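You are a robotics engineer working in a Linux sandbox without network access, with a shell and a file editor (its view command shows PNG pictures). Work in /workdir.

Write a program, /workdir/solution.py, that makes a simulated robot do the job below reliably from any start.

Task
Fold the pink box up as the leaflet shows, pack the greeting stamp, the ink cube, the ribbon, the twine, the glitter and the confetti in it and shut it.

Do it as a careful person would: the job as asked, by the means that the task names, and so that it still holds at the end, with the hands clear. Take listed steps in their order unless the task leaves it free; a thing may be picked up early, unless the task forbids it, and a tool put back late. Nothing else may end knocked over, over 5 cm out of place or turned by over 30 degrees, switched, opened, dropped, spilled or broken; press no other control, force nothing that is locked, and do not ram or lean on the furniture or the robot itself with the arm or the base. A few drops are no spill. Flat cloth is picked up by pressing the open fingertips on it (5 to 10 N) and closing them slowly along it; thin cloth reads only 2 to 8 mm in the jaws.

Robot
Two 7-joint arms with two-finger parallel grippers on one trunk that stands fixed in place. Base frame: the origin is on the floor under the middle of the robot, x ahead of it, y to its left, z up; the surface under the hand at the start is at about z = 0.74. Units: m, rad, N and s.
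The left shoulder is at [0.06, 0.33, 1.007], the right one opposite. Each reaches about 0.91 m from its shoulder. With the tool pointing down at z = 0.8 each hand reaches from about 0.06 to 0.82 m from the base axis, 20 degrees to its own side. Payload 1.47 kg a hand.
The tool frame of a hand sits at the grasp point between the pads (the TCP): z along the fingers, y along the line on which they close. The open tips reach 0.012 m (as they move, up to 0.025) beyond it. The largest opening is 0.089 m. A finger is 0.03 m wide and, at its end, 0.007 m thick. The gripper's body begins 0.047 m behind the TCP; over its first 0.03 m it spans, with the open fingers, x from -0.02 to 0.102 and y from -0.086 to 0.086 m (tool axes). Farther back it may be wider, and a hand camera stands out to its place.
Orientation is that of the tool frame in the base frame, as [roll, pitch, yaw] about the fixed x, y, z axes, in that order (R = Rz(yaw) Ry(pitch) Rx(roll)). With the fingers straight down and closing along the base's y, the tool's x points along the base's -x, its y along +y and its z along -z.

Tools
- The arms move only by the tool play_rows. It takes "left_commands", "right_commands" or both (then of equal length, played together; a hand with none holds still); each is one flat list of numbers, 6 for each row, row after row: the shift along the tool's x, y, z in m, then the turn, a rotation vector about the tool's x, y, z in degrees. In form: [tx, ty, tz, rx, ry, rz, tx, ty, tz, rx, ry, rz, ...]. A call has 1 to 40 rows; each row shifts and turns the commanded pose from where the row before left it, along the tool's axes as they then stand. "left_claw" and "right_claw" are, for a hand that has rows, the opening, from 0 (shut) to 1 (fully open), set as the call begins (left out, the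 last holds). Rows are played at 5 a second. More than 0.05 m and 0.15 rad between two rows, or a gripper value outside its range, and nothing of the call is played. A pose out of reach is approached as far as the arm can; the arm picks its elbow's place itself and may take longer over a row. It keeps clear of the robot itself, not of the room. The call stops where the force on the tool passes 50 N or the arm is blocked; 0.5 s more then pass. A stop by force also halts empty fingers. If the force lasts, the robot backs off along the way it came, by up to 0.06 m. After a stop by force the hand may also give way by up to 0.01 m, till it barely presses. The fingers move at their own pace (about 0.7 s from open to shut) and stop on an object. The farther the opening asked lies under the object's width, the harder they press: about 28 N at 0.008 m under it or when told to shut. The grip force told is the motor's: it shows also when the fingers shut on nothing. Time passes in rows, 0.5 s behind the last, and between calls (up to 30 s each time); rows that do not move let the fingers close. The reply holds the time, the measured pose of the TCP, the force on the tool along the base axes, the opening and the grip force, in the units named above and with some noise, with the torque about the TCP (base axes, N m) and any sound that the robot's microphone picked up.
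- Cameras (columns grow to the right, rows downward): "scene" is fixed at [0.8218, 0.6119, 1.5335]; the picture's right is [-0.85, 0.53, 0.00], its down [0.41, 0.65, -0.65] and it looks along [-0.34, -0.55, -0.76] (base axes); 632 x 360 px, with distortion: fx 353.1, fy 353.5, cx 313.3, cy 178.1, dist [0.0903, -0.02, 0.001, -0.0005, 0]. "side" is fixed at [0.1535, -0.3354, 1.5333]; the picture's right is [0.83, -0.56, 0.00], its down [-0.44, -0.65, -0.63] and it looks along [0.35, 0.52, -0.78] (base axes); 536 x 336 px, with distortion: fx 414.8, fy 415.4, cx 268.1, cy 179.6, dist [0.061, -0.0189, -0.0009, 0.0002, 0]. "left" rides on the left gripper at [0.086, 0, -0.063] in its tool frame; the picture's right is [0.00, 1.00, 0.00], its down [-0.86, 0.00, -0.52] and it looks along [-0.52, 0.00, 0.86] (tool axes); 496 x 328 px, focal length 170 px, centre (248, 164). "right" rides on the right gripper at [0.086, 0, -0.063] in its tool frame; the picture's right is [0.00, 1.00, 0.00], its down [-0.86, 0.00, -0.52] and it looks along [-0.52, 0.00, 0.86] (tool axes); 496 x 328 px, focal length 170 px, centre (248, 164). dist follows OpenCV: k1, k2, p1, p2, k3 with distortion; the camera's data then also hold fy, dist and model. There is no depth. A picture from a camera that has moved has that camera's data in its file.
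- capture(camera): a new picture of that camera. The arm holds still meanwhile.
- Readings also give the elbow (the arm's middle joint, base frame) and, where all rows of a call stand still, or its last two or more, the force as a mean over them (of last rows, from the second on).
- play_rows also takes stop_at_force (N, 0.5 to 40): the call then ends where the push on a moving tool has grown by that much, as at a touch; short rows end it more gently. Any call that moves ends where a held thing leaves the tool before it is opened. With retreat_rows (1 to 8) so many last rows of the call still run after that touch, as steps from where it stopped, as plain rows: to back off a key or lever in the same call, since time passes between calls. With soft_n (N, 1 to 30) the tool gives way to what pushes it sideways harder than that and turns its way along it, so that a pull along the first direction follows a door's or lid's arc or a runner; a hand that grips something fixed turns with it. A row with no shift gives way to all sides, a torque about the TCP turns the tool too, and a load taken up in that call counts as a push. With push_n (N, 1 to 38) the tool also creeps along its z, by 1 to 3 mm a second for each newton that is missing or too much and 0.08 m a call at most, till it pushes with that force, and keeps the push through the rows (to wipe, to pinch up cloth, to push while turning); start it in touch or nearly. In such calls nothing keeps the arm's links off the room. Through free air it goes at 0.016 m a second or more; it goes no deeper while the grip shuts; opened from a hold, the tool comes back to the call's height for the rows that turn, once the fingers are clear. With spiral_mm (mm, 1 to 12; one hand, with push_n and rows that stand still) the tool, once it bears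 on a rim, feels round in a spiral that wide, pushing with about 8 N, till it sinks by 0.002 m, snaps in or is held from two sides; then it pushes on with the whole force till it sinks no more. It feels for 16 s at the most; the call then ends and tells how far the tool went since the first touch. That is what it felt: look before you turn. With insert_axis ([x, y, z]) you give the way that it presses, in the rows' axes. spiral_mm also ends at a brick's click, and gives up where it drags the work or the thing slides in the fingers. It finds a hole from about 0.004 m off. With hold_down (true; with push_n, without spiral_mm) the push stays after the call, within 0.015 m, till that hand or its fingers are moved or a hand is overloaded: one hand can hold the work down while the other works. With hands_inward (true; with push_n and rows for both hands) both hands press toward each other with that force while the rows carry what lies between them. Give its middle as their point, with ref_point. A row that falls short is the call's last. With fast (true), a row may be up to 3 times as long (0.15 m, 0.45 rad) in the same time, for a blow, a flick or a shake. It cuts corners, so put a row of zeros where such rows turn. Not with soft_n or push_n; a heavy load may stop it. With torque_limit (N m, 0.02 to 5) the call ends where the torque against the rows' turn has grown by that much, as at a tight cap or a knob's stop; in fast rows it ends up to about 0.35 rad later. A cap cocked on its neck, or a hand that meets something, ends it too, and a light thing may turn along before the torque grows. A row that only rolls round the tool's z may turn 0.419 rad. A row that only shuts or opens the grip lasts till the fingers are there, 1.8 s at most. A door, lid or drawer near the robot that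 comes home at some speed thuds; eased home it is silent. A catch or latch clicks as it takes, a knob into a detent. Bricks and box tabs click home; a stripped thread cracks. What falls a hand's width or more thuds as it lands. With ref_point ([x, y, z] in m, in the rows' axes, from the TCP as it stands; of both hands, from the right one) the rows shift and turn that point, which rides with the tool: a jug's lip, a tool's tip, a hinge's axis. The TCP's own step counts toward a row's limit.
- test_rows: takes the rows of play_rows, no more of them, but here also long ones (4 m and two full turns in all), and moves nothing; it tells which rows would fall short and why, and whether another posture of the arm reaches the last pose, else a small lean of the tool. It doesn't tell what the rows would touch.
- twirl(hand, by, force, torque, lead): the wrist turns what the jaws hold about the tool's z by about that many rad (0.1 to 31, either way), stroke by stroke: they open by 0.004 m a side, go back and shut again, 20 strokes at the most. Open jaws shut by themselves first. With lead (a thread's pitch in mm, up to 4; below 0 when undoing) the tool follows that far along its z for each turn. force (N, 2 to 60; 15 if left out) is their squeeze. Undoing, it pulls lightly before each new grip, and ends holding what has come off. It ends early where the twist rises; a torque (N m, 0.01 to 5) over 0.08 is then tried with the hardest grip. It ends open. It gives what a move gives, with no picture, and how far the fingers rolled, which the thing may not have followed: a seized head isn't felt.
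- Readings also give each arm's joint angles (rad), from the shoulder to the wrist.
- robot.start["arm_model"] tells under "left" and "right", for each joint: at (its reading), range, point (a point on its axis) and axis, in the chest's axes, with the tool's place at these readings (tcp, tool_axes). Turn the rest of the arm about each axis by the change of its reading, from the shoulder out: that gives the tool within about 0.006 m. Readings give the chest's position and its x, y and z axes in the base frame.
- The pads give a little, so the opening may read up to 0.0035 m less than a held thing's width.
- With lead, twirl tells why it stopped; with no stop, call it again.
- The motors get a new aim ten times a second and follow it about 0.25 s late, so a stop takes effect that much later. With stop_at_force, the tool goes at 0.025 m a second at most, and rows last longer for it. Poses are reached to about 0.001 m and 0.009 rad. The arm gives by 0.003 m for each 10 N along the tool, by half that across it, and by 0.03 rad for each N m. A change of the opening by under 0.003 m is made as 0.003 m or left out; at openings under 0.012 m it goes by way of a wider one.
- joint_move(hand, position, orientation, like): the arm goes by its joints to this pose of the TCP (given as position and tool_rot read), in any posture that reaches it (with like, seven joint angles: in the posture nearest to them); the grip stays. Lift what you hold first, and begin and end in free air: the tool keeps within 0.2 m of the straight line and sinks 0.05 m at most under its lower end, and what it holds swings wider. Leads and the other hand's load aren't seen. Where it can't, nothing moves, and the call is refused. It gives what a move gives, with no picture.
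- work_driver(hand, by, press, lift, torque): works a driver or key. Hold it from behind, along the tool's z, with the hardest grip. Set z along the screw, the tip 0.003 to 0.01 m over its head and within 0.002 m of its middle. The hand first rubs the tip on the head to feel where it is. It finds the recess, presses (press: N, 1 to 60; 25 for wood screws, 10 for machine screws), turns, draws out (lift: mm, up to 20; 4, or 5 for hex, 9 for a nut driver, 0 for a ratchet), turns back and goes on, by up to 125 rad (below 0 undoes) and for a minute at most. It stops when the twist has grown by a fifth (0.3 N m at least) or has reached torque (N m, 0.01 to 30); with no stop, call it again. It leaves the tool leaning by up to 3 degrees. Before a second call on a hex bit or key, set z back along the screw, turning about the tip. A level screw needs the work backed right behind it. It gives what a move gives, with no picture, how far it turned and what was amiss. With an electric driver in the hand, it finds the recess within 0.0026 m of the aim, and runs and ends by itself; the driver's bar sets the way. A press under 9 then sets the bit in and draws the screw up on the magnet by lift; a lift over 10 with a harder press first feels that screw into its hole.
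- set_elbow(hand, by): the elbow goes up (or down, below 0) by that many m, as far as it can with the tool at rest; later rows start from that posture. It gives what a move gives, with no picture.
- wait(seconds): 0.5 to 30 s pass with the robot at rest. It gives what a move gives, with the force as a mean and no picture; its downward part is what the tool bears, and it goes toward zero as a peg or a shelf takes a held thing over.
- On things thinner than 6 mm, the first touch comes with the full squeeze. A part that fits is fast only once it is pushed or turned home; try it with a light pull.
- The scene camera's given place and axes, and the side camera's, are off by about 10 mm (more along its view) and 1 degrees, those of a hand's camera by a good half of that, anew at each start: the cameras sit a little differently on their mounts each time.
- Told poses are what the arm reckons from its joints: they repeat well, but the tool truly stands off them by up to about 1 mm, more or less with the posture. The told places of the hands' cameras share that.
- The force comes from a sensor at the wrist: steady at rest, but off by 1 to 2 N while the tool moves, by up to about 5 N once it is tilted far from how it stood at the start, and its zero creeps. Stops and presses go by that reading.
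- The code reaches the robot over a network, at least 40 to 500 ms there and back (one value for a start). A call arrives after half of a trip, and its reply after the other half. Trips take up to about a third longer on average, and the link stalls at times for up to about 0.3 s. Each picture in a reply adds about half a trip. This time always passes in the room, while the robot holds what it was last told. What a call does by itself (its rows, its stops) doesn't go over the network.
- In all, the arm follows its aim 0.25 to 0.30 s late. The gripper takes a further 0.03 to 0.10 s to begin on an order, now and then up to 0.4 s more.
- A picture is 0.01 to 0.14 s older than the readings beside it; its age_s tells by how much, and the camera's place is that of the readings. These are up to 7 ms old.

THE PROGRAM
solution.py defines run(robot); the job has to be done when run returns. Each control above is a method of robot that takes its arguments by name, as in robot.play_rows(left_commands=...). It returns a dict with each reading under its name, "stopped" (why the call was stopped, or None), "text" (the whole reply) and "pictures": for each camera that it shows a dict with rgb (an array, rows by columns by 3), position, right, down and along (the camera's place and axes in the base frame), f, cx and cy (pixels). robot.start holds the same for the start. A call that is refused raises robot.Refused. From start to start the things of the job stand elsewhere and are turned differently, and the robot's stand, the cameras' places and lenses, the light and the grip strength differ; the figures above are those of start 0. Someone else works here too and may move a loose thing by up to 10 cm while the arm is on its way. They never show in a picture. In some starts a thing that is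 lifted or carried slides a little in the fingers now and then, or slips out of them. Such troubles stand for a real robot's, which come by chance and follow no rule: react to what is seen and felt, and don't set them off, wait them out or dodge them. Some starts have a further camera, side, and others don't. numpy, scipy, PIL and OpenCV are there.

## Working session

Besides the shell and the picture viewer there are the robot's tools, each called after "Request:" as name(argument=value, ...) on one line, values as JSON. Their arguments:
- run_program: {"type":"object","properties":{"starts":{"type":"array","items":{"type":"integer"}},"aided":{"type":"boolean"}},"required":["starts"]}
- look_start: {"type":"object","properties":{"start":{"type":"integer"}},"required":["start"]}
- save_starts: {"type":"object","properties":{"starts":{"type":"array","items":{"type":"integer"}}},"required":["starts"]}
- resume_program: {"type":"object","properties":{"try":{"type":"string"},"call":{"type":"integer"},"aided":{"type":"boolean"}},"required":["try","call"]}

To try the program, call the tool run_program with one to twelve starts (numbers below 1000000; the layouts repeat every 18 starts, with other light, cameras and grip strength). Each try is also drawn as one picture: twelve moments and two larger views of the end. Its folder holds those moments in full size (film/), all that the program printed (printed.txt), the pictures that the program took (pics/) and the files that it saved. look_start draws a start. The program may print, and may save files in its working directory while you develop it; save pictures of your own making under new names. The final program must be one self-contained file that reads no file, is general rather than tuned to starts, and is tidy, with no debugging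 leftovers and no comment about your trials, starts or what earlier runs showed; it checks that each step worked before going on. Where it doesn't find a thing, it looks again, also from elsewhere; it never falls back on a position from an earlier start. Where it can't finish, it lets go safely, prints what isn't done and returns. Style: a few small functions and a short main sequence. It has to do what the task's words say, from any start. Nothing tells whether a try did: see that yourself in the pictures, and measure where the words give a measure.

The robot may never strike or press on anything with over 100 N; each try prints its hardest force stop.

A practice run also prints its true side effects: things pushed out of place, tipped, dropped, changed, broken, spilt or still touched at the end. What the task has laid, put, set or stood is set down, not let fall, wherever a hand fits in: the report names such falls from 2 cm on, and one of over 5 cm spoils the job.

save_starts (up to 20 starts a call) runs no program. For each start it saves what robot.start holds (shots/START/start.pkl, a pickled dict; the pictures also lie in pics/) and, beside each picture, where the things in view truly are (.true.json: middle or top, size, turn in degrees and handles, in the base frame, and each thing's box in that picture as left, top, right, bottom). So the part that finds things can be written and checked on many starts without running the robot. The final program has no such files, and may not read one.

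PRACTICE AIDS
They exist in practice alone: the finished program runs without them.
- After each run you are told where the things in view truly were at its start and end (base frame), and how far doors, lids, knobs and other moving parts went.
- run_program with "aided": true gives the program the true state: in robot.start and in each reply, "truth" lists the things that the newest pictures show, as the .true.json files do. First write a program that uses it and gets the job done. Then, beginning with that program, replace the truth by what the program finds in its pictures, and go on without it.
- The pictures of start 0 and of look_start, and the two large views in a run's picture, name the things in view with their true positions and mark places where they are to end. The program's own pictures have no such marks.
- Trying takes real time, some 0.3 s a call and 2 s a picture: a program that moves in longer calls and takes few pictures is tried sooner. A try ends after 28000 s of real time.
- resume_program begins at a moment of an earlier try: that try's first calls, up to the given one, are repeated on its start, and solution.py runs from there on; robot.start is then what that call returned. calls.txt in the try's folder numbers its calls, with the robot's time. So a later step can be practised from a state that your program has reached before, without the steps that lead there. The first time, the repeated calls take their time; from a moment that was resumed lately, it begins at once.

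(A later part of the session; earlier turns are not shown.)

```bash
cd /workdir; cat f4.py f5.py f6.py m.py d1.py
```

```text
def wall_grip(b,h='left',x=-30,tau=25,cam=0):
    R=tool(cam,tau,180); g=at([x-14,-63.3,9],R,9,None,-15 if cam==0 else 15)
    return g
def stand_up(b,dx,dy):
    h='left'; g=wall_grip(b); R=g[1]
    b.go(h,[(g[0]-70*R[:,2],R),g],w=35); b.go(h,[g]*3,w=0)
    d=np.array([dx,dy,0.]); P=lambda a,up=2: (lambda q:(q[0]+d+up*Z,q[1]))(about(g,(0,66.6,0),X,-a))
    b.go(h,[(g[0]+2*Z,R),P(0)],step=20)
    b.go(h,[P(a) for a in range(8,49,8)]); b.joints()
    b.go(h,[P(a) for a in range(56,89,8)]); b.joints(); dwell(b,3); b.look('scene')
    b.go(h,[P(a,1) for a in range(80,47,-8)]); b.go(h,[P(48,1)]*2,w=35)
    p,R=P(48); b.go(h,(p-70*R[:,2],R)); b.look('scene'); b.joints()
def run(robot):
    b=Bot(robot,103)
    try:
        b.refit()
        b.go('left',at([-170,-60,170],tool(180,8,180)))
        unhold(b,'right'); b.go('right',at([160,-60,170],tool(0)))
        b.jump('left',at([-100,-63,150],tool(0,25,180)),[-0.3,-0.3,0.2,2.2,0.1,1.1,-1.6])
        stand_up(b,0,-65)
    except Abort: log('ABORT')
def refit_lid(b):
    T=b.T; p=np.array(T['pink box back wall']['pivot'])*1000; a=T['pink box']['yaw']
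    if 'pink box left side' in b.now and 'pink box right side' in b.now:
        d=np.array(T['pink box right side']['pivot'])-T['pink box left side']['pivot']; a=np.degrees(np.arctan2(d[1],d[0]))
    c=p-rot(Z,a)@[0,66.6,0]; b.frame(c[0]/1000,c[1]/1000,a); log('lid frame',c,a)
def hold2(b,h,pt,R,f=28):
    p=np.array([*pt,0.][:3]); low=lambda k,d: -d*np.sign(R[2,k])*R[:,k]*(abs(R[2,k])>0.02)
    P=lambda z: at(p+[0,0,z]-low(0,15)-low(1,7),R)
    b.go(h,[P(80),P(14),P(8)],w=0)
    b.go(h,P(-4),stop_at_force=3,step=1.5)
    d=b.B.T@(SHOULDER[h]-b.world(h)[0]); d[2]=0; r=np.linalg.norm(d)
    b.rel(h,d/r*(2+6*r/650)*f/28+[0,0,-f*0.45],n=3)
    b.rel(h,[0,0,0],n=3,push_n=f,hold_down=True,insert_axis=[float(v) for v in R.T@-Z])
def hem_flat(b,h,H,u,L,R,force,top=178,shift=np.zeros(3)):
    H=np.array([H[0],H[1],0.]); dx=15*np.sign(-R[2,0]) if abs(R[2,0])>0.02 else 0
    P=lambda r,z,k=0: at(H+u*r+Z*z+k*shift+7*R[:,1]*np.sign(R[:,1]@u),R,0,None,dx)
    b.go(h,[P(L+7,70),P(L+7,12),P(L+7,6)],w=0); b.go(h,P(L+7,-4),stop_at_force=2,step=1.5)
    z0=b.pose(h)[0][2]-P(L+7,0)[0][2]-1.0; d=-force/1.7
    b.go(h,[P(L+7,z0),P(L+d,z0)],step=4); F=u@b.force(h)
    if not b.mock: d-=np.clip((force+1-F)/1.7,-2,3)
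    r=L+d; log('z0 %.1f F %.1f d %.1f'%(z0,F,d))
    b.go(h,[P(r*cosd(a),z0+r*sind(a)+3*min(a/8,1)) for a in (0,2,4,6,9,12,16,20,25,30,36,42,48)])
    b.go(h,[P(r*cosd(48)-3,19),P(8,19),P(0,21),P(0,21,1)],step=5)
    r=27; Q=lambda a: P(r*cosd(a)+1.5*sind(a),1.5+r*sind(a)-1.5*cosd(a),1)
    b.go(h,[Q(a) for a in np.linspace(100,top,int((top-100)/9)+2)])
    if top>170: b.rel(h,[0,0,-3],n=2)
    dwell(b,3)
    b.go(h,[Q(a) for a in np.linspace(top,50,8)]); b.rel(h,u*15+70*Z,n=2)
def lower(b,a0=39):
    h='left'; g=wall_grip(b); P=lambda a,up=0: (lambda q:(q[0]+up*Z,q[1]))(about(g,(0,66.6,0),X,-a))
    p,R=P(a0); b.go(h,[(p-80*R[:,2],R),(p,R)],w=40); b.go(h,[(p,R)]*3,w=0)
    b.go(h,[P(a) for a in np.linspace(a0,0,7)]); b.go(h,[g]*2,w=35); b.go(h,(g[0]-70*g[1][:,2],g[1])); b.refit()
def lid_pt(f,s,d=0):
    "(y,z) of the point s along the lid and d inside it, lid at f degrees"
    return np.array([66.6-s*sind(f)-d*cosd(f),48.6+s*cosd(f)-d*sind(f)])
def flap_pt(f,t,r):
    return lid_pt(f,122.9+r*cosd(t)+1.5*sind(t),r*sind(t)-1.5*cosd(t))
def close(b):
    RR=rot(X,25)@tool(270); F=lambda y,z,x=0: at([x,y,z],RR,0,None,-15)
    b.go('right',[F(-75,130),F(-75,40),F(-68.5,40)],w=0)
    h='left'; W=69
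    def E(y,z,lean): Q=rot(X,-lean); return at(np.array([0,y,z])+7*Q@Y,Q@tool(180),W,-Y)
    A=lambda be,d=0: (lambda l: E(68.1+171*cosd(be)+d-22*sind(l),171*sind(be)-22*cosd(l),l))(np.interp(be,[40,90],[15,35]))
    B=lambda f: E(*lid_pt(f,np.interp(f,[0,60],[100,72]),-1.5),np.interp(f,[0,40,68],[35,35,26]))
    b.go(h,[(A(39,25)[0]+110*Z,A(39)[1]),A(39,25)],w=W); b.joints()
    b.go(h,[A(be) for be in range(40,91,5)]); b.look('scene')
    b.go(h,[B(f) for f in range(15,41,5)])
    b.go(h,[B(f) for f in (45,50,55,60,64,68)]); b.look('scene'); b.joints()
    f=68; G=lambda t,r,up=0: F(*(flap_pt(f,t,r)+[0,up]))
    b.go('right',[F(-100,45),F(-100,95),G(45,28)])
    for ts in ((50,55,60,65,70),(75,80,85,90),(95,100,105,110)):
        b.go('right',[G(t,28-(t-45)/20) for t in ts])
    b.look('right')
    b.rel(h,[0,0,-10],n=3); b.look('right')
    b.rel('right',[0,-25,10],n=3)
    b.rel(h,[0,0,-10],n=3); b.rel(h,[0,0,-8],n=3); b.look('right'); dwell(b,3)
    b.rel(h,[0,5,20],n=4); b.rel(h,[0,10,70],n=2); dwell(b,10); b.look('right'); b.look('scene')
def run(robot):
    b=Bot(robot,182)
    try:
        b.frame(.3935,.1855,-87); h='left'
        b.rel('right',[0,8,1],n=3); b.look('right')
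        b.rel(h,[0,0,-10],n=3); b.look('right')
        b.rel('right',[0,-30,10],n=3)
        b.rel(h,[0,0,-10],n=3); b.rel(h,[0,0,-8],n=3); b.look('right'); dwell(b,3)
        b.rel(h,[0,5,20],n=4); b.rel(h,[0,10,70],n=2); dwell(b,10); dwell(b,30); b.look('right'); b.look('scene')
    except Abort: log('ABORT')
def carry(b,A,B,n,target):
    "A: left contact, B: right contact, n: from B to A (box frame); target (dx,dy,dyaw) about (0,45)"
    b.refit(); n=np.array(n,float); cam=np.degrees(np.arctan2(n[1],n[0]))-90; R=tool(cam)
    C={'left':(np.array([*A,0.]),n),'right':(np.array([*B,0.]),-n)}
    P=lambda h,d,z: at(C[h][0]+C[h][1]*(d+7)+Z*z,R,0)
    b.both({h:[P(h,10,70),P(h,10,12),P(h,10,6)] for h in C},w={h:0 for h in C})
    z={}
    for h in C:
        b.go(h,P(h,10,-4),stop_at_force=2,step=1.5); z[h]=b.pose(h)[0][2]-P(h,10,0)[0][2]-0.7
    b.both({h:[P(h,10,z[h]),P(h,-2.5,z[h])] for h in C},step=5)
    k=int(max(abs(target[2])/4,np.hypot(*target[:2])/15))+1
    def mv(p,t): q=about(p,(0,45,0),Z,target[2]*t); return q[0]+np.array([target[0],target[1],0])*t,q[1]
    b.play({h:[mv(P(h,-2.5,z[h]),(i+1)/k) for i in range(k)] for h in C})
    b.both({h:[mv(P(h,10,z[h]+2),1),mv(P(h,10,70),1)] for h in C})
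    log('want',mv((np.zeros(3),R),1)[0],target[2]); b.joints()
def main2(b):
    b.refit()
    b.jump('left',at([-160,0,150],tool(90)),[-0.5,-0.3,0.4,2.2,0.1,1.1,0])
    b.jump('right',at([160,0,150],tool(90)),[-0.3,0.7,1.0,1.8,-0.6,1.2,1.0])
    carry(b,(-149,0),(149,0),-X,(-90,-20,45))
    b.refit()
    b.both({'left':at([0,290,90],tool(0)),'right':at([0,-180,90],tool(0))})
    carry(b,(0,275),(0,-165),Y,(0,0,85))
def run(robot):
    b=Bot(robot)
    try: (main if abs(robot.start['left_position'][0]-KEY)<1e-3 else main2)(b)
    except Abort: log('ABORT')
```

```bash
cd /workdir; cat vis.py top.py tab.py show.py lg.sh mock.py mm.py; ls runs; ls shots; ls shots/22 shots/22/pics
```

```text
import numpy as np, cv2, pickle, json
def cam_of(png):
    d=json.load(open(png[:-4]+'.json')); d={k:(np.array(v) if isinstance(v,list) else v) for k,v in d.items()}
    d['rgb']=cv2.imread(png)[:,:,::-1].copy(); return d
def project(c,P):
    P=np.asarray(P,float); d=P-c['position']
    z=d@c['along']; x=d@c['right']/z; y=d@c['down']/z
    if c.get('dist') is not None:
        k1,k2,p1,p2,k3=c['dist']; r2=x*x+y*y; k=1+k1*r2+k2*r2**2+k3*r2**3
        x,y=x*k+2*p1*x*y+p2*(r2+2*x*x), y*k+p1*(r2+2*y*y)+2*p2*x*y
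    return np.stack([c['f']*x+c['cx'],c.get('fy',c['f'])*y+c['cy']],-1)
def ray(c,uv):
    uv=np.asarray(uv,float); x=(uv[...,0]-c['cx'])/c['f']; y=(uv[...,1]-c['cy'])/c.get('fy',c['f'])
    if c.get('dist') is not None:
        q=cv2.undistortPoints(np.stack([x,y],-1).reshape(-1,1,2),np.eye(3),c['dist']).reshape(uv.shape); x,y=q[...,0],q[...,1]
    return x[...,None]*c['right']+y[...,None]*c['down']+c['along']
def onplane(c,uv,z):
    r=ray(c,uv); return c['position']+r*((z-c['position'][2])/r[...,2])[...,None]
def tri(cs,uvs):
    A=np.zeros((3,3)); b=np.zeros(3)
    for c,uv in zip(cs,uvs):
        r=ray(c,uv); r=r/np.linalg.norm(r); M=np.eye(3)-np.outer(r,r); A+=M; b+=M@c['position']
    return np.linalg.solve(A,b)
def warp(c,o,ex,ey,w,h,res):
    "picture of the plane o+u*ex+v*ey, u in +-w/2, v in +-h/2 (v up)"
    u=(np.arange(int(w/res))+.5)*res-w/2; v=h/2-(np.arange(int(h/res))+.5)*res
    P=np.asarray(o)+u[None,:,None]*np.asarray(ex)+v[:,None,None]*np.asarray(ey)
    m=project(c,P).astype(np.float32)
    return cv2.remap(c['rgb'],m[...,0],m[...,1],cv2.INTER_CUBIC)
def save(n,rgb): cv2.imwrite(n,np.ascontiguousarray(rgb[:,:,::-1]))
import numpy as np, cv2, glob, sys
from vis import *
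ims=[]
for n in range(int(sys.argv[1]),int(sys.argv[2])):
    acc=[]
    for cam in ('scene','side','left','right'):
        f=f'shots/{n}/pics/000_{cam}.png'
        if not glob.glob(f): continue
        c=cam_of(f)
        res=0.003; u=(np.arange(int(1.5/res))+.5)*res-0.75; v=0.45-(np.arange(int(0.9/res))+.5)*res
        P=np.array([0.55,0.05,0.74])+u[None,:,None]*np.array([0,-1,0])+v[:,None,None]*np.array([1,0,0])
        d=P-c['position']; z=d@c['along']; m=project(c,P).astype(np.float32)
        ok=(z>0.05)&(np.hypot(d@c['right'],d@c['down'])<1.9*z)&(m[...,0]>0)&(m[...,1]>0)&(m[...,0]<c['rgb'].shape[1]-1)&(m[...,1]<c['rgb'].shape[0]-1)
        im=cv2.remap(c['rgb'],m[...,0],m[...,1],cv2.INTER_LINEAR).astype(float)
        hsv=cv2.cvtColor(im.astype(np.uint8),cv2.COLOR_RGB2HSV).astype(float)
        w=ok*(1+hsv[...,1])*(hsv[...,2]>50)*(1.0 if cam in('scene','side') else 0.8)+ok*0.1
        acc.append((im*ok[...,None],w))
    k=np.argmax([w for _,w in acc],0); im=np.take_along_axis(np.array([a for a,_ in acc]),k[None,...,None],0)[0].astype(np.uint8).copy()
    for y in (0,0.33,0.6): x=int((0.8-y)/0.003); cv2.line(im,(x,0),(x,300),(0,255,255),1)
    for xx in (0.3,0.7): r=int((1.0-xx)/0.003); cv2.line(im,(0,r),(500,r),(0,255,255),1)
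    cv2.putText(im,str(n),(3,18),0,0.7,(0,255,0),2); ims.append(im)
save('v/a.png',np.vstack([np.hstack(ims[i:i+3]) for i in range(0,len(ims),3)]))
import json,pickle,glob
import numpy as np
from collections import defaultdict
from scipy.spatial.transform import Rotation as Ro
names=set()
np.set_printoptions(precision=3,suppress=True,linewidth=200)
D=defaultdict(list)
for i in range(18):
    T={}
    for f in glob.glob(f'shots/{i}/pics/*.true.json'):
        for t in json.load(open(f))['things']: T[t['name']]=t
    names|=set(T)
    s=pickle.load(open(f'shots/{i}/start.pkl','rb'))
    b=T['pink box']
    pb=T.get('project board',{})
    print(i,b['centre'],b['yaw'],'board',pb.get('centre'),pb.get('yaw'),[n[9:] for n in T if n.startswith('pink')])
    a=np.radians(b['yaw']); c=np.array(b['centre']); R=np.array([[np.cos(a),np.sin(a),0],[-np.sin(a),np.cos(a),0],[0,0,1]])
    for n,t in T.items():
        if n.startswith('pink') and 'pivot' in t:
            D[n].append(np.r_[R@(np.array(t['centre'])-c),R@(np.array(t['pivot'])-c),R@np.array(t['axis']), R@(np.array(t['handles'][0])-c) if 'handles' in t else [0,0,0]])
            D[n+'so']=t['shut_open']
    print('    ',[(n,t['centre'][:2]) for n,t in T.items() if not n.startswith('pink')])
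print(names)
np.set_printoptions(precision=1,suppress=True,linewidth=200)
for n,v in D.items():
    if not n.endswith('so'): print(n,len(v),np.median(v,0)*1000,np.std(v,0).max()*1000,D[n+'so'])
import sys,glob,cv2,numpy as np
run=sorted(glob.glob('runs/*'+(sys.argv[1] if sys.argv[1]!='-' else '')+'*'))[-1]
fs=[f for f in sorted(glob.glob(run+'/pics/*.png'))]
sel=sys.argv[2] if len(sys.argv)>2 else '4:'
cols=int(sys.argv[3]) if len(sys.argv)>3 else 3
sc=float(sys.argv[4]) if len(sys.argv)>4 else 1
if ':' in sel: fs=fs[slice(*[int(x) if x else None for x in sel.split(':')])]
else: fs=[fs[int(x)] for x in sel.split(',')]
W,H=int(496*sc),int(328*sc); ims=[]
for f in fs:
    im=cv2.imread(f)
    if 'left' in f or 'right' in f: im=im[::-1,::-1]
    im=cv2.resize(im,(W,H),interpolation=cv2.INTER_AREA if sc<=1 else cv2.INTER_CUBIC)
    g=(0.42/np.clip(im.mean()/255,0.15,0.42)); im=np.clip(im*g,0,255).astype(np.uint8)
    cv2.putText(im,f.split('/')[-1][:-4],(3,14),0,0.5,(0,255,0),1); ims.append(im)
while len(ims)%cols: ims.append(np.zeros((H,W,3),np.uint8))
cv2.imwrite('v/a.png',np.vstack([np.hstack(ims[i:i+cols]) for i in range(0,len(ims),cols)]))
print(run,len(fs))
#!/bin/bash
# lg.sh START [from-call]
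sed -E "s/ (fw=(89|90)|[lr]s=8[89]|[lr][fb]e=(8[89]|9[012])|wt=8[01]|iw=(98|99|100))//g" $(ls -d runs/*start$1|tail -1)/log.txt | sed 's/\[0 0 1|-8. \]//; s/  */ /g; s/-0\([, ]\)/0\1/g' | awk -v n=${2:-0} '{if($1+0>=n && $1 ~ /^[0-9]+$/) p=1; if(p) print}'
"""Dry run: ideal motion, hand-hand clearance, rough IK."""
import numpy as np, pickle, json, glob, sys, runpy
from scipy.spatial.transform import Rotation as Ro
def tiplen(w): return 12+np.sqrt(55**2-(35.465-(88.8-w)/2)**2)-42.04
def hand_boxes(w):
    L=tiplen(w); B=[]
    for s in (1,-1):
        B.append(((0,s*(w/2+3.5),L-12),(15,3.5,12))); B.append(((0,s*(w/2+6),L-34),(15,6,10)))
        B.append(((0,s*(w/2+14),L-49),(17,14,7))); B.append(((0,s*(w/2+22),L-68),(19,20,12)))
    B+= [((0,0,-85),(22,max(52,w/2+28),18)),((0,0,-120),(38,50,35)),((0,0,-215),(48,48,65)),((88,0,-66),(17,22,18)),((55,0,-95),(25,6,18))]
    return np.array([b[0] for b in B],float),np.array([b[1] for b in B],float)
G=np.array([[a,b,c] for a in(-1,0,1) for b in (-1,0,1) for c in (-1,0,1)])
def hand_pts(p,R,w):
    c,h=hand_boxes(w); return p+(c[:,None]+G*h[:,None]).reshape(-1,3)@R.T
def hand_dist(P,p,R,w):
    c,h=hand_boxes(w); q=np.abs(((P-p)@R)[:,None]-c)-h
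    return (np.linalg.norm(np.maximum(q,0),axis=2)+np.minimum(q.max(2),0)).min()
class Arm:
    def __init__(s,m,chest):
        s.q0=np.array(m['at']); s.q=s.q0.copy(); s.pt=np.array(m['point'])+chest; s.ax=np.array(m['axis']); s.ax/=np.linalg.norm(s.ax,axis=1)[:,None]
        s.tcp=np.array(m['tcp'])+chest; s.R=np.array(m['tool_axes']).T; s.rng=np.array(m['range'])
    def fk(s,q):
        R=np.eye(3); t=np.zeros(3); P=[];A=[]
        for i in range(7):
            p=R@s.pt[i]+t; a=R@s.ax[i]; P.append(p); A.append(a)
            Q=Ro.from_rotvec(a*(q[i]-s.q0[i])).as_matrix(); R=Q@R; t=Q@(t-p)+p
        return R@s.tcp+t,R@s.R,np.array(P),np.array(A)
    def jac(s,q):
        p,R,P,A=s.fk(q); return np.vstack([np.cross(A,p-P).T,A.T])
    def ik(s,p,R,n=12):
        for it in range(n):
            x,Q,P,A=s.fk(s.q); e=np.r_[p-x,0.2*Ro.from_matrix(R@Q.T).as_rotvec()]
            if np.linalg.norm(e)<3e-4 and it>0: break
            J=np.vstack([np.cross(A,x-P).T,0.2*A.T]); Ji=J.T@np.linalg.inv(J@J.T+(1e-4+e@e)*np.eye(6))
            mid=s.rng.mean(1); u=(s.q-mid)/(s.rng[:,1]-mid)
            up=np.zeros(7)
            s.q=np.clip(s.q+Ji@e+(np.eye(7)-Ji@J)@(-0.3*u**9),s.rng[:,0],s.rng[:,1])
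        return np.linalg.norm(e)*1000
class Mock:
    class Refused(Exception): pass
    mock=True
    def __init__(s,n):
        s.start=pickle.load(open(f'shots/{n}/start.pkl','rb'))
        s.truth=list({t['name']:t for f in glob.glob(f'shots/{n}/pics/*.true.json') for t in json.load(open(f))['things']}.values())
        s.start['truth']=s.truth; s.t=0; s.n=0
        s.P={h:(np.array(s.start[h+'_position']),Ro.from_euler('xyz',s.start[h+'_tool_rot']).as_matrix()) for h in('left','right')}
        s.w={'left':88.8,'right':88.8}; s.arm={h:Arm(s.start['arm_model'][h],np.array(s.start['chest position'])) for h in s.P}
    def reply(s,stopped=None):
        r={'time_s':s.t,'stopped':stopped,'text':'','truth':s.truth,'pictures':s.start['pictures']}
        for h,(p,R) in s.P.items():
            r.update({h+'_position':list(p),h+'_tool_rot':list(Ro.from_matrix(R).as_euler('xyz')),h+'_force':[0,0,0],h+'_torque':[0,0,0],h+'_grip_width':s.w[h]/1000,h+'_finger_force':0,h+'_joint angles':list(s.arm[h].q)})
        return r
    def play_rows(s,**k):
        s.n+=1
        rows={h:np.reshape(k[h+'_commands'],(-1,6)) for h in s.P if h+'_commands' in k}; n=len(next(iter(rows.values()))); assert n<=40
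        for h in rows:
            if h+'_claw' in k: s.w[h]=88.8*k[h+'_claw']
            assert np.linalg.norm(rows[h][:,:3],axis=1).max()<=0.05 and np.radians(np.linalg.norm(rows[h][:,3:],axis=1).max())<=0.15
        md=1e9; me=0; stop=None; mz=1e9
        for i in range(n):
            for h in rows:
                p,R=s.P[h]; p=p+R@rows[h][i,:3]; R=R@Ro.from_rotvec(np.radians(rows[h][i,3:])).as_matrix()
                pts=hand_pts(p*1000,R,s.w[h]); z=pts[:,2].min()-740
                if 'stop_at_force' in k and z<0: p=p-[0,0,z/1000]; stop='force'; z=0
                mz=min(mz,pts[((pts-p*1000)@R)[:,2]<-25][:,2].min()-740)
                s.P[h]=(p,R); me=max(me,s.arm[h].ik(p,R))
            (p,R),(q,Q)=s.P['left'],s.P['right']
            md=min(md,hand_dist(hand_pts(p*1000,R,s.w['left']),q*1000,Q,s.w['right']),hand_dist(hand_pts(q*1000,Q,s.w['right']),p*1000,R,s.w['left']))
            s.t+=0.2
            if stop: break
        s.t+=0.75
        if md<15 or me>2 or mz<8: print(f'   !! call {s.n}: hands {md:.0f} ik {me:.0f} bodyz {mz:.0f}',[(h,s.arm[h].q.round(1).tolist()) for h in rows] if me>2 else '')
        return s.reply(stop)
    def joint_move(s,hand,position,orientation,like):
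        s.n+=1; s.t+=4; R=Ro.from_euler('xyz',orientation).as_matrix(); s.P[hand]=(np.array(position),R); s.arm[hand].q=np.array(like,float)
        e=s.arm[hand].ik(np.array(position),R,60); print('   joint_move',hand,s.arm[hand].q.round(1),'err %.0f'%e); return s.reply()
    def capture(s,camera): s.n+=1; return s.reply()
    def wait(s,seconds): s.n+=1; s.t+=seconds; return s.reply()
    def test_rows(s,**k): return {'text':'every row is in reach'}
if __name__=='__main__':
    m=Mock(int(sys.argv[1])); runpy.run_path(sys.argv[2] if len(sys.argv)>2 else 'solution.py')['run'](m); print('sim time',m.t,'calls',m.n)
# mock with preset poses for resumed runs
import sys,runpy,numpy as np
from mock import *
m=Mock(int(sys.argv[1])); g=runpy.run_path('solution.py')
b=g['Bot'](m); b.refit(); at,tool,rot,X,Y,Z=[g[k] for k in 'at tool rot X Y Z'.split()]
exec(sys.argv[2])
m.start=m.reply(); m.n=0; m.t=0; g['run'](m); print('sim time',m.t,'calls',m.n)
002_start0
003_start4
004_start11
005_start11
006_start11
007_start11
008_start11
009_start11
011_start22
012_start22
013_start22
013_start40
014_start22
014_start40
015_start22
015_start40
016_start22
016_start40
017_start40
018_start40
019_start22
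019_start40
020_start22
021_start22
022_start22
023_start22
024_start22
025_start22
026_start22
027_start22
028_start22
029_start22
030_start22
031_start22
032_start22
033_start22
034_start22
035_start22
036_start22
0
1
10
11
112
12
13
130
14
148
15
16
17
2
22
3
4
40
5
58
6
7
76
8
9
94
shots/22:
pics
start.pkl

shots/22/pics:
000_left.json
000_left.png
000_left.true.json
000_right.json
000_right.png
000_right.true.json
000_scene.json
000_scene.png
000_scene.true.json
000_side.json
000_side.png
000_side.true.json
```

View /workdir/start0/pics/000_scene.png

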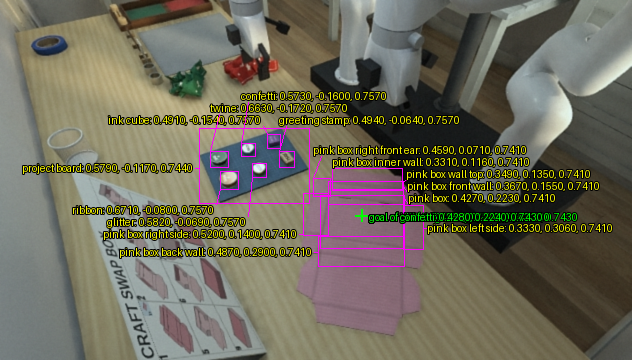

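```bash
cd /workdir; ls runs/028_start22 runs/036_start22; cat runs/036_start22/calls.txt | cut -c1-110 | head -200 | awk 'NR%1==0' | sed -n '1,12p'; for r in 019 021 023 025 027 028; do echo == $r; cat runs/${r}_start22/log.txt | cut -c1-150 | sed -E "s/ (fw=(89|90)|[lr]s=8[89]|[lr][fb]e=(8[89]|9[012]))//g"; done | head -190
```

```text
runs/028_start22:
calls.txt
film
film.png
log.txt
pics
printed.txt
solution.py

runs/036_start22:
calls.txt
film
film.png
log.txt
pics
printed.txt
solution.py
1 3.8 s joint_move
2 6.3 s joint_move
3 8.3 s play_rows
4 9.9 s play_rows
5 11.3 s play_rows
6 12.7 s play_rows
7 14.9 s play_rows
8 16.6 s play_rows
9 18.4 s play_rows
10 22.0 s play_rows
11 23.8 s play_rows
12 26.6 s wait
== 019
1 L -160,-0,213  F-0,0,0 w89 [0 0 1|-88 ]  
   q [[-0.4, -0.2, 0.3, 2.3, 0.1, 1.1, -0.1], [-1.3, -0.6, 1.0, 2.1, 0.5, 1.4, 2.6]]
2 R 119,-0,212  F-0,-0,0 w89 [0 0 1|-88 ]  
   q [[-0.4, -0.2, 0.3, 2.3, 0.1, 1.1, -0.1], [0.1, 0.5, 0.9, 1.6, -0.4, 1.3, 2.6]]
3 R 50,1,15  F0,1,-0 w0 [0 0 1|-88 ]  
4 R 50,0,7 e0,0,11 F-0,0,0 w0 [0 1 1|-88 ] STOP 
5 R 50,0,7 e-5,5,12 F-4,4,14 w0 [0 0 1|-88 ]  
6 R 50,0,7 e-5,5,12 F3,-1,28 w0 [0 0 1|-88 ]  
7 L -125,-0,8  F-0,0,0 w62 [0 0 1|-88 ]  
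8 L -126,0,3 e-1,0,5 F-0,0,0 w62 [0 0 1|-88 ] STOP 
9 L -116,0,2 e-5,0,0 F-11,-1,2 w64 [0 0 1|-88 ]  
z0 -0.5 F 10.7 d -8.4
10 L -94,0,42 e-4,0,3 F-8,-2,6 w64 [0 0 1|-88 ] ls=57  
11 L -41,-0,34  F-2,-1,2 w63 [0 1 1|-88 ] ls=134  
12 wait [0 1 1|-88 ] ls=134
13 L -104,1,82  F-0,-0,0 w62 [0 1 1|-88 ] ls=75  
14 L -159,106,7  F-0,0,0 w49 [0 1 1|-88 ] ls=75  
15 L -94,59,8  F0,1,0 w49 [0 1 1|-88 ] lbe=123 ls=82  
16 L -90,51,8  F-2,2,-0 w27 [0 0 1|-88 ] lbe=140  
17 L -95,46,8  F-2,1,-1 w17 [0 0 1|-88 ] lbe=156 ls=90 STOP stopped in row 2 (left hand): the held thing left the tool; the commanded pose is now the 
18 L -100,42,8  F-3,3,0 w8 [0 0 1|-88 ] lbe=172 ls=90  
19 L -93,46,8  F-1,-0,-1 w22 [0 0 1|-88 ] lbe=149  
20 L -96,87,8  F0,-0,0 w49 [0 0 1|-88 ] ls=75  
21 L -96,86,78  F-0,-0,0 w50 [0 0 1|-88 ] ls=75  
22 L -159,-106,8  F-0,-0,-0 w50 [0 0 1|-88 ] ls=75  
23 L -88,-74,8  F0,-1,0 w50 [0 0 1|-88 ] lfe=99 ls=83  
24 L -115,-112,8  F-0,-0,-0 w49 [0 0 1|-88 ] lfe=50 ls=75  
25 L -115,-113,78  F-0,0,-0 w50 [0 0 1|-88 ] lfe=50 ls=75  
26 R 56,-4,11 e6,-4,-20 F0,0,0 w0 [2 -2 2|-88 ] lfe=49 ls=75  
27 R 56,-5,81  F-0,0,-0 w0 [2 -2 2|-88 ] lfe=49 ls=75  
28 R 124,-0,111  F-0,0,0 w0 [0 0 2|-88 ] lfe=49 ls=75  
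28 L -60,-0,111  F0,0,-0 w49 [0 0 2|-88 ] lfe=49 ls=75  
29 L -45,-2,14  F-0,-0,-0 w0 [0 0 2|-88 ] lfe=49 ls=75  
30 L -45,-1,7 e-0,-1,11 F-0,0,1 w0 [0 0 1|-88 ] lfe=49 ls=75 STOP 
31 L -45,-1,6 e2,5,12 F2,-2,24 w0 [0 0 1|-88 ] lfe=49 ls=75  
32 L -45,-1,6 e2,5,12 F2,-2,28 w0 [0 0 1|-88 ] lfe=49 ls=75  
33 R 124,-0,9  F-0,-0,0 w62 [0 0 1|-88 ] lfe=49 ls=75  
34 R 123,-1,3 e-2,-1,5 F-0,-0,0 w62 [0 0 1|-88 ] lfe=49 ls=75 STOP 
35 R 116,1,3 e5,1,0 F8,-1,5 w64 [0 0 1|-88 ] lfe=49 ls=75  
z0 -0.3 F 8.3 d -9.9
36 R 96,2,40 e6,2,2 F10,-2,8 w65 [-1 1 1|-88 ] lfe=49 ls=75 rs=53  
37 R 43,1,32 e2,1,-1 F2,-0,1 w62 [-1 1 1|-88 ] lfe=49 ls=75 rs=134  
38 wait [-1 1 1|-88 ] lfe=49 ls=75 rs=134
39 R 105,1,83  F-0,0,0 w62 [-1 1 1|-88 ] lfe=49 ls=75 rs=75  
40 R 160,106,7  F-0,0,0 w49 [-1 1 1|-88 ] lfe=49 ls=75 rs=75  
41 R 94,58,9  F-1,0,0 w49 [-1 1 1|-88 ] lfe=49 ls=75 rbe=127 rs=80  
42 R 93,51,6 e3,2,-2 F2,3,-3 w26 [-1 1 1|-88 ] lfe=49 ls=75 rbe=146 rs=83  
43 R 94,44,8  F-0,-1,0 w16 [-1 1 1|-88 ] lfe=49 ls=75 rbe=160  
44 R 98,44,8 e-0,3,-0 F-3,3,0 w8 [-1 1 1|-88 ] lfe=49 ls=75 rbe=172  
45 R 93,47,8  F-0,-0,0 w22 [-1 1 1|-88 ] lfe=49 ls=75 rbe=152 rs=87  
46 R 96,88,8  F-0,0,1 w49 [-1 1 1|-88 ] lfe=49 ls=75 rs=75  
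47 R 96,88,78  F-0,0,0 w49 [-1 1 1|-88 ] lfe=49 ls=75 rs=75  
48 R 159,-106,9  F-0,-0,0 w49 [-1 1 1|-88 ] lfe=49 ls=75 rs=75  
49 R 88,-72,8  F-0,-1,0 w49 [-1 1 1|-88 ] lfe=49 ls=75 rfe=100 rs=85  
50 R 115,-111,8  F-0,0,-0 w49 [-1 1 1|-88 ] lfe=49 ls=75 rfe=50 rs=75  
51 R 115,-112,78  F-0,0,-0 w49 [-1 1 1|-88 ] lfe=49 ls=75 rfe=50 rs=75  
52 L -46,-7,17 e-0,-6,-14 F-0,0,-0 w0 [-1 0 1|-88 ] lfe=49 ls=75 rfe=50 rs=75  
53 L -46,-7,87  F-0,0,-0 w0 [-1 0 1|-88 ] lfe=49 ls=75 rfe=50 rs=75  
54 L -110,0,110  F0,1,-0 w0 [0 0 1|-88 ] lfe=49 ls=75 rfe=50 rs=75  
55 L -106,11,17  F0,2,0 w36 [0 0 1|-88 ] lfe=49 ls=75 rfe=50 rs=75  
55 R 106,11,16  F0,0,0 w36 [0 0 1|-88 ] lfe=49 ls=75 rfe=50 rs=75  
56 L -109,11,16  F0,2,0 w3 [1 -1 2|-88 ] lfe=49 ls=62 rfe=50 rs=62  
56 R 109,11,15  F0,-0,0 w3 [1 -1 2|-88 ] lfe=49 ls=62 rfe=50 rs=62  
57 L -109,-33,75  F2,0,2 w3 [1 -29 58|-88 54] bw=-1 fw=51 lfe=67 ls=62 rfe=67 rs=61  
57 R 109,-34,74  F-2,-1,1 w3 [1 -29 58|-88 54] bw=-1 fw=51 lfe=67 ls=62 rfe=67 rs=61  
   q [[-0.6, -0.3, 0.5, 2.9, 1.6, 0.6, -1.7], [-0.1, 0.4, 0.8, 2.2, -2.0, 0.2, 2.1]]
58 LOOK left [1 -29 58|-88 54] bw=-1 fw=51 lfe=67 ls=62 rfe=67 rs=61
59 L -101,-34,76  F1,-2,0 w3 [-0 -28 58|-88 54] bw=-1 fw=51 lfe=87 ls=90 rfe=87  
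59 R 102,-35,75  F-1,1,1 w3 [-0 -28 58|-88 54] bw=-1 fw=51 lfe=87 ls=90 rfe=87  
   q [[-0.6, -0.3, 1.1, 2.8, 2.2, -0.0, -1.6], [0.2, 0.4, 0.8, 2.1, -1.3, 0.8, 1.9]]
60 LOOK left [-0 -28 58|-88 54] bw=-1 fw=51 lfe=87 ls=90 rfe=87
61 L -101,11,18  F0,1,3 w3 [0 0 2|-88 ] fw=20 lfe=82 ls=90 rfe=82 rs=90  
61 R 102,10,17  F1,-1,2 w3 [0 0 2|-88 ] fw=20 lfe=82 ls=90 rfe=82 rs=90  
62 L -101,10,17  F0,1,-0 w8 [5 1 1|-88 ] fw=20 lfe=60 ls=81 rfe=50 rs=75  
62 R 102,10,18  F-0,-0,0 w40 [5 1 1|-88 ] fw=20 lfe=60 ls=81 rfe=50 rs=75  
63 R 102,11,97  F0,0,-0 w40 [5 1 2|-88 ] fw=20 lfe=60 ls=81 rfe=50 rs=75  
64 L -101,5,10  F-0,1,-0 w8 [5 -3 2|-87 ] fw=18 lfe=58 ls=81 rfe=50 rs=75  
65 L -101,5,7 e1,0,7 F-0,1,-0 w8 [5 -3 2|-87 ] fw=17 lfe=57 ls=81 rfe=50 rs=75 STOP 
66 L -101,5,6  F-0,0,1 w3 [1 -6 1|-88 ] fw=5 lfe=55 rfe=50 rs=75  
67 L -101,5,6 e1,4,10 F-1,4,20 w3 [1 -6 1|-88 ] fw=5 lfe=55 rfe=50 rs=75  
68 L -101,5,6 e1,4,10 F-2,2,29 w3 [1 -6 1|-88 ] fw=4 lfe=55 ls=90 rfe=50 rs=75  
69 R 59,-200,132  F0,0,0 w40 [0 0 1|-88 ] fw=4 iw=1 lfe=55 ls=90 wt=1  
70 R 38,-186,8  F-0,0,0 w0 [0 0 1|-88 ] fw=4 iw=1 lfe=55 ls=90 rfe=50 wt=1  
71 R 39,-74,83  F-0,0,0 w0 [-1 5 1|-86 ] fw=4 iw=6 lfe=52 rfe=50 wt=29  
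72 R 39,-34,67  F-0,0,0 w0 [-1 5 1|-86 ] fw=4 iw=6 lfe=52 ls=90 rfe=50 rs=75 wt=29  
73 R 39,-27,49  F-0,0,-0 w0 [-1 5 1|-87 ] fw=4 lfe=52 ls=90 rfe=50 rs=75 wt=29  
74 R 39,-28,37  F-0,0,0 w0 [-1 5 1|-87 ] fw=4 lfe=52 ls=90 rfe=50 rs=75 wt=29  
75 R 39,-32,27  F-0,0,0 w0 [-1 4 1|-87 ] fw=4 iw=6 lfe=52 ls=90 rfe=50 rs=75 wt=29  
76 wait [-1 4 1|-87 ] fw=4 iw=6 lfe=52 ls=90 rfe=50 rs=75 wt=29
77 LOOK scene [-1 4 1|-87 ] fw=4 iw=6 lfe=52 ls=90 rfe=50 rs=75 wt=29
78 R 39,-101,97  F0,-0,-0 w0 [-1 4 1|-87 ] fw=4 iw=6 lfe=52 ls=90 rfe=50 wt=29  
79 R 38,-117,51 e-1,-2,2 F2,-5,4 w46 [-1 4 1|-87 ] iw=8 lfe=50 ls=90 rfe=50 wt=31  
80 LOOK right [-1 4 1|-87 ] iw=8 lfe=50 ls=90 rfe=50 wt=31
81 R 40,-73,48  F-0,-0,-0 w47 [-2 6 1|-86 ] fw=3 iw=6 lfe=50 ls=90 rfe=50 rs=75 wt=33  
82 R 39,-51,45  F-0,0,0 w46 [-2 6 1|-87 ] fw=3 iw=6 lfe=50 ls=90 rfe=50 rs=75 wt=33  
83 LOOK right [-2 6 1|-87 ] fw=3 iw=6 lfe=50 ls=90 rfe=50 rs=75 wt=33
84 R 39,-44,41  F-0,0,1 w46 [-2 5 1|-87 ] fw=3 iw=6 lfe=50 ls=90 rfe=50 rs=75 wt=33  
85 R 40,-47,30  F-0,0,-0 w42 [-2 5 1|-87 ] fw=3 iw=6 lfe=50 ls=90 rfe=50 rs=75 wt=33  
86 R 39,-49,21  F-1,0,0 w36 [-2 5 1|-87 ] fw=3 iw=6 lfe=50 ls=90 rfe=50 rs=75 wt=33  
87 LOOK right [-2 5 1|-87 ] fw=3 iw=6 lfe=50 ls=90 rfe=50 rs=75 wt=33
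88 R 39,-54,15  F0,0,0 w27 [-2 5 1|-87 ] fw=3 iw=6 lfe=50 ls=90 rfe=50 rs=75 wt=33  
89 R 39,-59,11  F0,0,0 w17 [-2 5 1|-87 ] fw=3 iw=6 lfe=50 ls=90 rfe=50 rs=75 wt=33  
90 R 39,-63,11  F-0,0,0 w0 [-2 5 1|-87 ] fw=3 iw=6 lfe=50 ls=90 rfe=50 rs=75 wt=33  
91 R 39,-63,11  F-0,0,0 w30 [-2 4 1|-87 ] fw=3 iw=6 lfe=50 ls=90 rfe=50 rs=75 wt=33  
92 R 40,-63,100  F0,0,0 w30 [-2 4 1|-87 ] fw=3 iw=6 lfe=50 ls=90 rfe=50 wt=33  
93 LOOK right [-2 4 1|-87 ] fw=3 iw=6 lfe=50 ls=90 rfe=50 wt=33
94 LOOK left [-2 4 1|-87 ] fw=3 iw=6 lfe=50 ls=90 rfe=50 wt=33
== 021
55 L -106,-2,14  F0,1,-0 w36 [0 0 1|-88 ] lfe=49 ls=75 rfe=50 rs=75  
55 R 105,-4,15  F-0,-0,0 w36 [0 0 1|-88 ] lfe=49 ls=75 rfe=50 rs=75  
56 L -102,-2,14  F-1,1,0 w12 [1 -0 1|-88 ] lfe=49 ls=82 rfe=50 rs=87  
56 R 101,-4,15  F1,0,0 w12 [1 -0 1|-88 ] lfe=49 ls=82 rfe=50 rs=87  
57 L -102,-2,9 e-1,1,7 F-1,1,-0 w12 [1 1 1|-88 ] lfe=49 ls=83 rfe=50 rs=86 STOP 
58 L -102,-3,9  F-2,3,-0 w3 [0 0 2|-88 ] lfe=49 ls=90 rfe=50 rs=90  
58 R 101,-4,15  F2,-1,0 w3 [0 0 2|-88 ] lfe=49 ls=90 rfe=50 rs=90  
59 L -103,-3,10  F-4,2,2 w3 [-1 1 2|-88 ] fw=14 lfe=79 ls=90 rfe=80 rs=90  
59 R 101,-4,16 e-1,-1,2 F5,-2,3 w3 [-1 1 2|-88 ] fw=14 lfe=79 ls=90 rfe=80 rs=90  
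60 R 100,-3,16  F0,0,0 w40 [1 -0 2|-88 1] fw=14 lfe=78 rfe=50 rs=75  
61 R 100,-4,95  F-0,0,0 w40 [1 -0 2|-88 1] fw=14 lfe=78 rfe=50 rs=75  
62 L -101,-3,9 e1,0,12 F-1,-4,26 w3 [1 -0 1|-88 ] fw=14 lfe=78 rfe=50 rs=75  
63 L -101,-3,8 e1,0,12 F-1,-4,28 w3 [1 -0 1|-88 ] fw=14 lfe=78 rfe=50 rs=75  
64 R 59,-201,131  F-0,0,0 w40 [0 1 1|-88 ] fw=14 iw=1 lfe=78 ls=90 rfe=50 wt=1  
65 R 38,-187,8  F-0,0,0 w0 [0 1 1|-88 ] fw=14 iw=1 lfe=79 ls=90 rfe=50 wt=1  
66 R 39,-74,84  F1,-1,0 w0 [0 3 4|-87 2] fw=85 iw=5 ls=91 rfe=87 wt=6  
67 R 38,-38,70 e-2,-3,2 F1,-6,4 w0 [-1 5 1|-87 ] fw=91 iw=12 ls=90 rfe=109 rs=66 wt=44  
68 R 36,-28,55 e-3,-1,6 F0,-3,7 w0 [-1 6 1|-87 ] fw=91 iw=12 ls=90 rfe=108 rs=87 wt=77  
69 R 36,-27,45 e-3,1,7 F-0,-1,7 w0 [-1 6 1|-87 ] fw=91 iw=12 ls=90 rs=90 wt=97  
70 R 36,-27,38 e-4,5,11 F1,1,12 w0 [-1 6 1|-87 ] fw=91 iw=25 ls=90 rs=90 wt=99  
71 wait [-1 6 1|-87 ] iw=27 ls=90 rs=90 wt=99
72 LOOK scene [-1 6 1|-87 ] iw=27 ls=90 rs=90 wt=99
73 R 38,-102,97  F-0,0,0 w0 [-1 5 1|-87 ] fw=50 iw=12 lfe=87 ls=90 rfe=75 wt=56  
74 R 38,-115,50  F-0,0,-0 w46 [-1 5 1|-87 ] fw=50 iw=12 lfe=87 ls=90 rfe=75 wt=56  
75 LOOK right [-1 5 1|-87 ] fw=50 iw=12 lfe=87 ls=90 rfe=75 wt=56
76 R 39,-75,49  F0,-1,3 w47 [-1 5 1|-87 ] fw=76 iw=12 ls=90 rfe=96 rs=72 wt=64  
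77 R 38,-52,47 e-1,-1,3 F-1,-2,5 w47 [-1 5 1|-87 ] fw=91 iw=12 ls=90 rfe=117 rs=78 wt=65  
78 LOOK right [-1 5 1|-87 ] iw=12 ls=90 rfe=117 rs=78 wt=65
79 R 38,-45,43 e-1,0,3 F-1,-1,3 w48 [-1 5 1|-87 ] iw=15 ls=90 rfe=110 wt=80  
80 R 38,-45,35 e-2,2,4 F-0,1,5 w43 [-1 5 1|-87 ] iw=20 ls=90 rs=90 wt=96  
81 R 38,-46,29 e-1,4,8 F1,2,10 w38 [-1 5 1|-87 ] iw=40 ls=90 rs=90 wt=98  
82 LOOK right [-1 5 1|-87 ] iw=41 ls=90 rs=90 wt=98
83 R 38,-51,19 e-1,3,4 F-1,3,2 w25 [-1 5 1|-87 ] iw=59 ls=90 rs=90 wt=97  
84 R 39,-53,17 e-1,6,6 F1,5,7 w23 [0 4 1|-88 ] iw=63 ls=90 rs=90 wt=96  
85 R 38,-55,17 e-1,8,7 F-0,8,7 w22 [0 3 1|-88 ] iw=67 ls=90 rs=90 wt=93  
86 R 39,-54,18 e-1,9,8 F-0,3,1 w30 [0 3 1|-88 ] fw=88 iw=60 ls=90 rs=90 wt=91  
87 R 39,-64,100  F-0,0,-0 w30 [0 1 1|-89 ] fw=51 iw=35 lfe=87 ls=90 rfe=75 rs=75 wt=57  
88 LOOK right [0 1 1|-89 ] fw=51 iw=35 lfe=87 ls=90 rfe=75 rs=75 wt=57
89 LOOK left [0 1 1|-89 ] fw=51 iw=35 lfe=87 ls=90 rfe=75 rs=75 wt=57
== 023
65 R 16,-186,8  F-1,0,0 w0 [0 0 1|-88 ] fw=14 iw=1 lfe=79 ls=90 rfe=50 wt=1  
66 R 16,-73,86  F1,-2,0 w0 [0 2 3|-88 1] fw=88 iw=5 ls=90 wt=6  
67 R 14,-21,50 e-1,1,5 F-2,-2,4 w0 [0 2 1|-88 ] iw=12 ls=90 rfe=103 wt=80  
68 R 15,-22,33 e-0,4,6 F-1,0,7 w0 [0 2 1|-88 ] fw=91 iw=18 ls=90 rs=90 wt=98  
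69 R 15,-30,22 e0,7,8 F-2,6,6 w0 [0 2 1|-88 ] iw=47 ls=90 rs=90 wt=98  
70 wait [0 2 1|-88 ] iw=49 ls=90 rs=90 wt=98
71 LOOK right [0 2 1|-88 ] iw=49 ls=90 rs=90 wt=98
72 R 16,-97,100  F-0,1,0 w0 [0 2 2|-88 ] fw=50 iw=25 lfe=87 ls=90 rfe=74 wt=56  
73 R 15,-86,57  F-0,-0,1 w48 [0 0 1|-88 ] fw=55 iw=27 lfe=87 ls=90 rfe=78 wt=64  
74 LOOK right [0 0 1|-88 ] fw=55 iw=27 lfe=87 ls=90 rfe=78 wt=64
75 R 15,-57,46 e0,1,2 F-1,-0,4 w49 [0 0 1|-88 ] fw=82 iw=28 ls=90 rfe=119 rs=80 wt=65  
76 R 17,-45,42  F-0,-1,2 w49 [0 0 1|-88 ] iw=28 ls=90 rfe=124 rs=86 wt=65  
77 LOOK right [0 0 1|-88 ] iw=28 ls=90 rfe=124 rs=86 wt=65
78 R 16,-43,38 e1,1,7 F4,-4,13 w50 [0 0 1|-88 ] iw=33 ls=90 rfe=122 rs=92 wt=68  
79 R 16,-42,36 e1,3,18 F13,-9,31 w52 [0 0 1|-88 ] fw=91 iw=54 ls=90 rfe=119 rs=92 wt=54  
80 LOOK right [0 0 1|-88 ] fw=91 iw=54 ls=90 rfe=119 rs=92 wt=54
81 R 16,-41,34 e1,8,24 F12,-2,35 w56 [-1 0 1|-88 ] iw=64 ls=90 rfe=116 rs=92 wt=46  
82 R 16,-41,34 e1,13,26 a2 F11,3,35 w55 [-1 0 1|-88 ] fw=91 iw=68 ls=90 rfe=115 rs=92 wt=44  
   q [[-0.5, 1.1, 1.0, 1.4, 2.4, -1.4, -2.5], [1.1, 0.7, -0.1, 1.6, 0.1, 0.8, 2.4]]
83 LOOK scene [-1 0 1|-88 ] fw=91 iw=68 ls=90 rfe=115 rs=92 wt=44
84 LOOK right [-1 0 1|-88 ] fw=91 iw=69 ls=90 rfe=115 rs=92 wt=44
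ABORT
== 025
74 R 16,-35,4 e-0,-0,6 F3,6,22 w0 [0 0 1|-88 ] iw=61 ls=90 rs=90 wt=97  
75 R 16,-35,3 e-0,-1,5 F5,5,25 w0 [0 0 1|-88 ] iw=61 ls=90 rs=90 wt=97  
76 L -104,-5,5 e-3,-1,-6 F-3,-1,16 w31 [0 0 1|-88 ] iw=62 ls=90 rs=90 wt=97  
77 L -103,-6,68 e-2,-2,-12 F-0,1,-0 w30 [0 0 1|-88 ] iw=62 ls=90 rs=90 wt=97  
78 L -68,-52,69 e-1,-2,-13 F-0,1,-0 w46 [0 0 1|-88 ] iw=62 ls=90 rs=90 wt=97  
79 L -67,-48,2 e-1,1,-8 F-1,2,12 w48 [0 0 1|-88 ] iw=62 ls=90 rs=90 wt=97  
80 L -67,-48,3 e-0,1,3 F-1,-0,3 w46 [0 0 1|-88 ] iw=62 ls=90 rs=90 wt=97 STOP 
z 1.1063215730825668
81 L -66,-55,5  F-1,-1,2 w27 [0 0 1|-88 ] iw=67 wt=92  
82 LOOK left [0 0 1|-88 ] iw=67 wt=92
83 L -66,-57,5  F0,0,6 w25 [0 0 1|-88 ] iw=70 wt=91  
84 R 18,-42,9 e2,-6,-19 F0,4,-0 w0 [1 -3 1|-89 ] iw=70 wt=91  
85 R 18,-42,10 e-0,-0,-69 F-0,3,-0 w0 [1 -3 1|-89 ] iw=70 wt=91  right hand out of reach, approached as far as 
   q [[-0.8, 0.8, 1.3, 2.3, 2.2, -0.8, -0.5], [0.9, 0.9, -0.0, 1.3, 0.2, 1.2, 2.3]]
86 LOOK scene [1 -3 1|-89 ] iw=70 wt=91
87 LOOK right [1 -3 1|-89 ] iw=70 wt=91
ABORT
== 027
```

```bash
cd /workdir; python3 top.py 0 9; cp v/a.png v/t0.png; python3 top.py 9 18; cp v/a.png v/t1.png
```

```text
(no output)
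```

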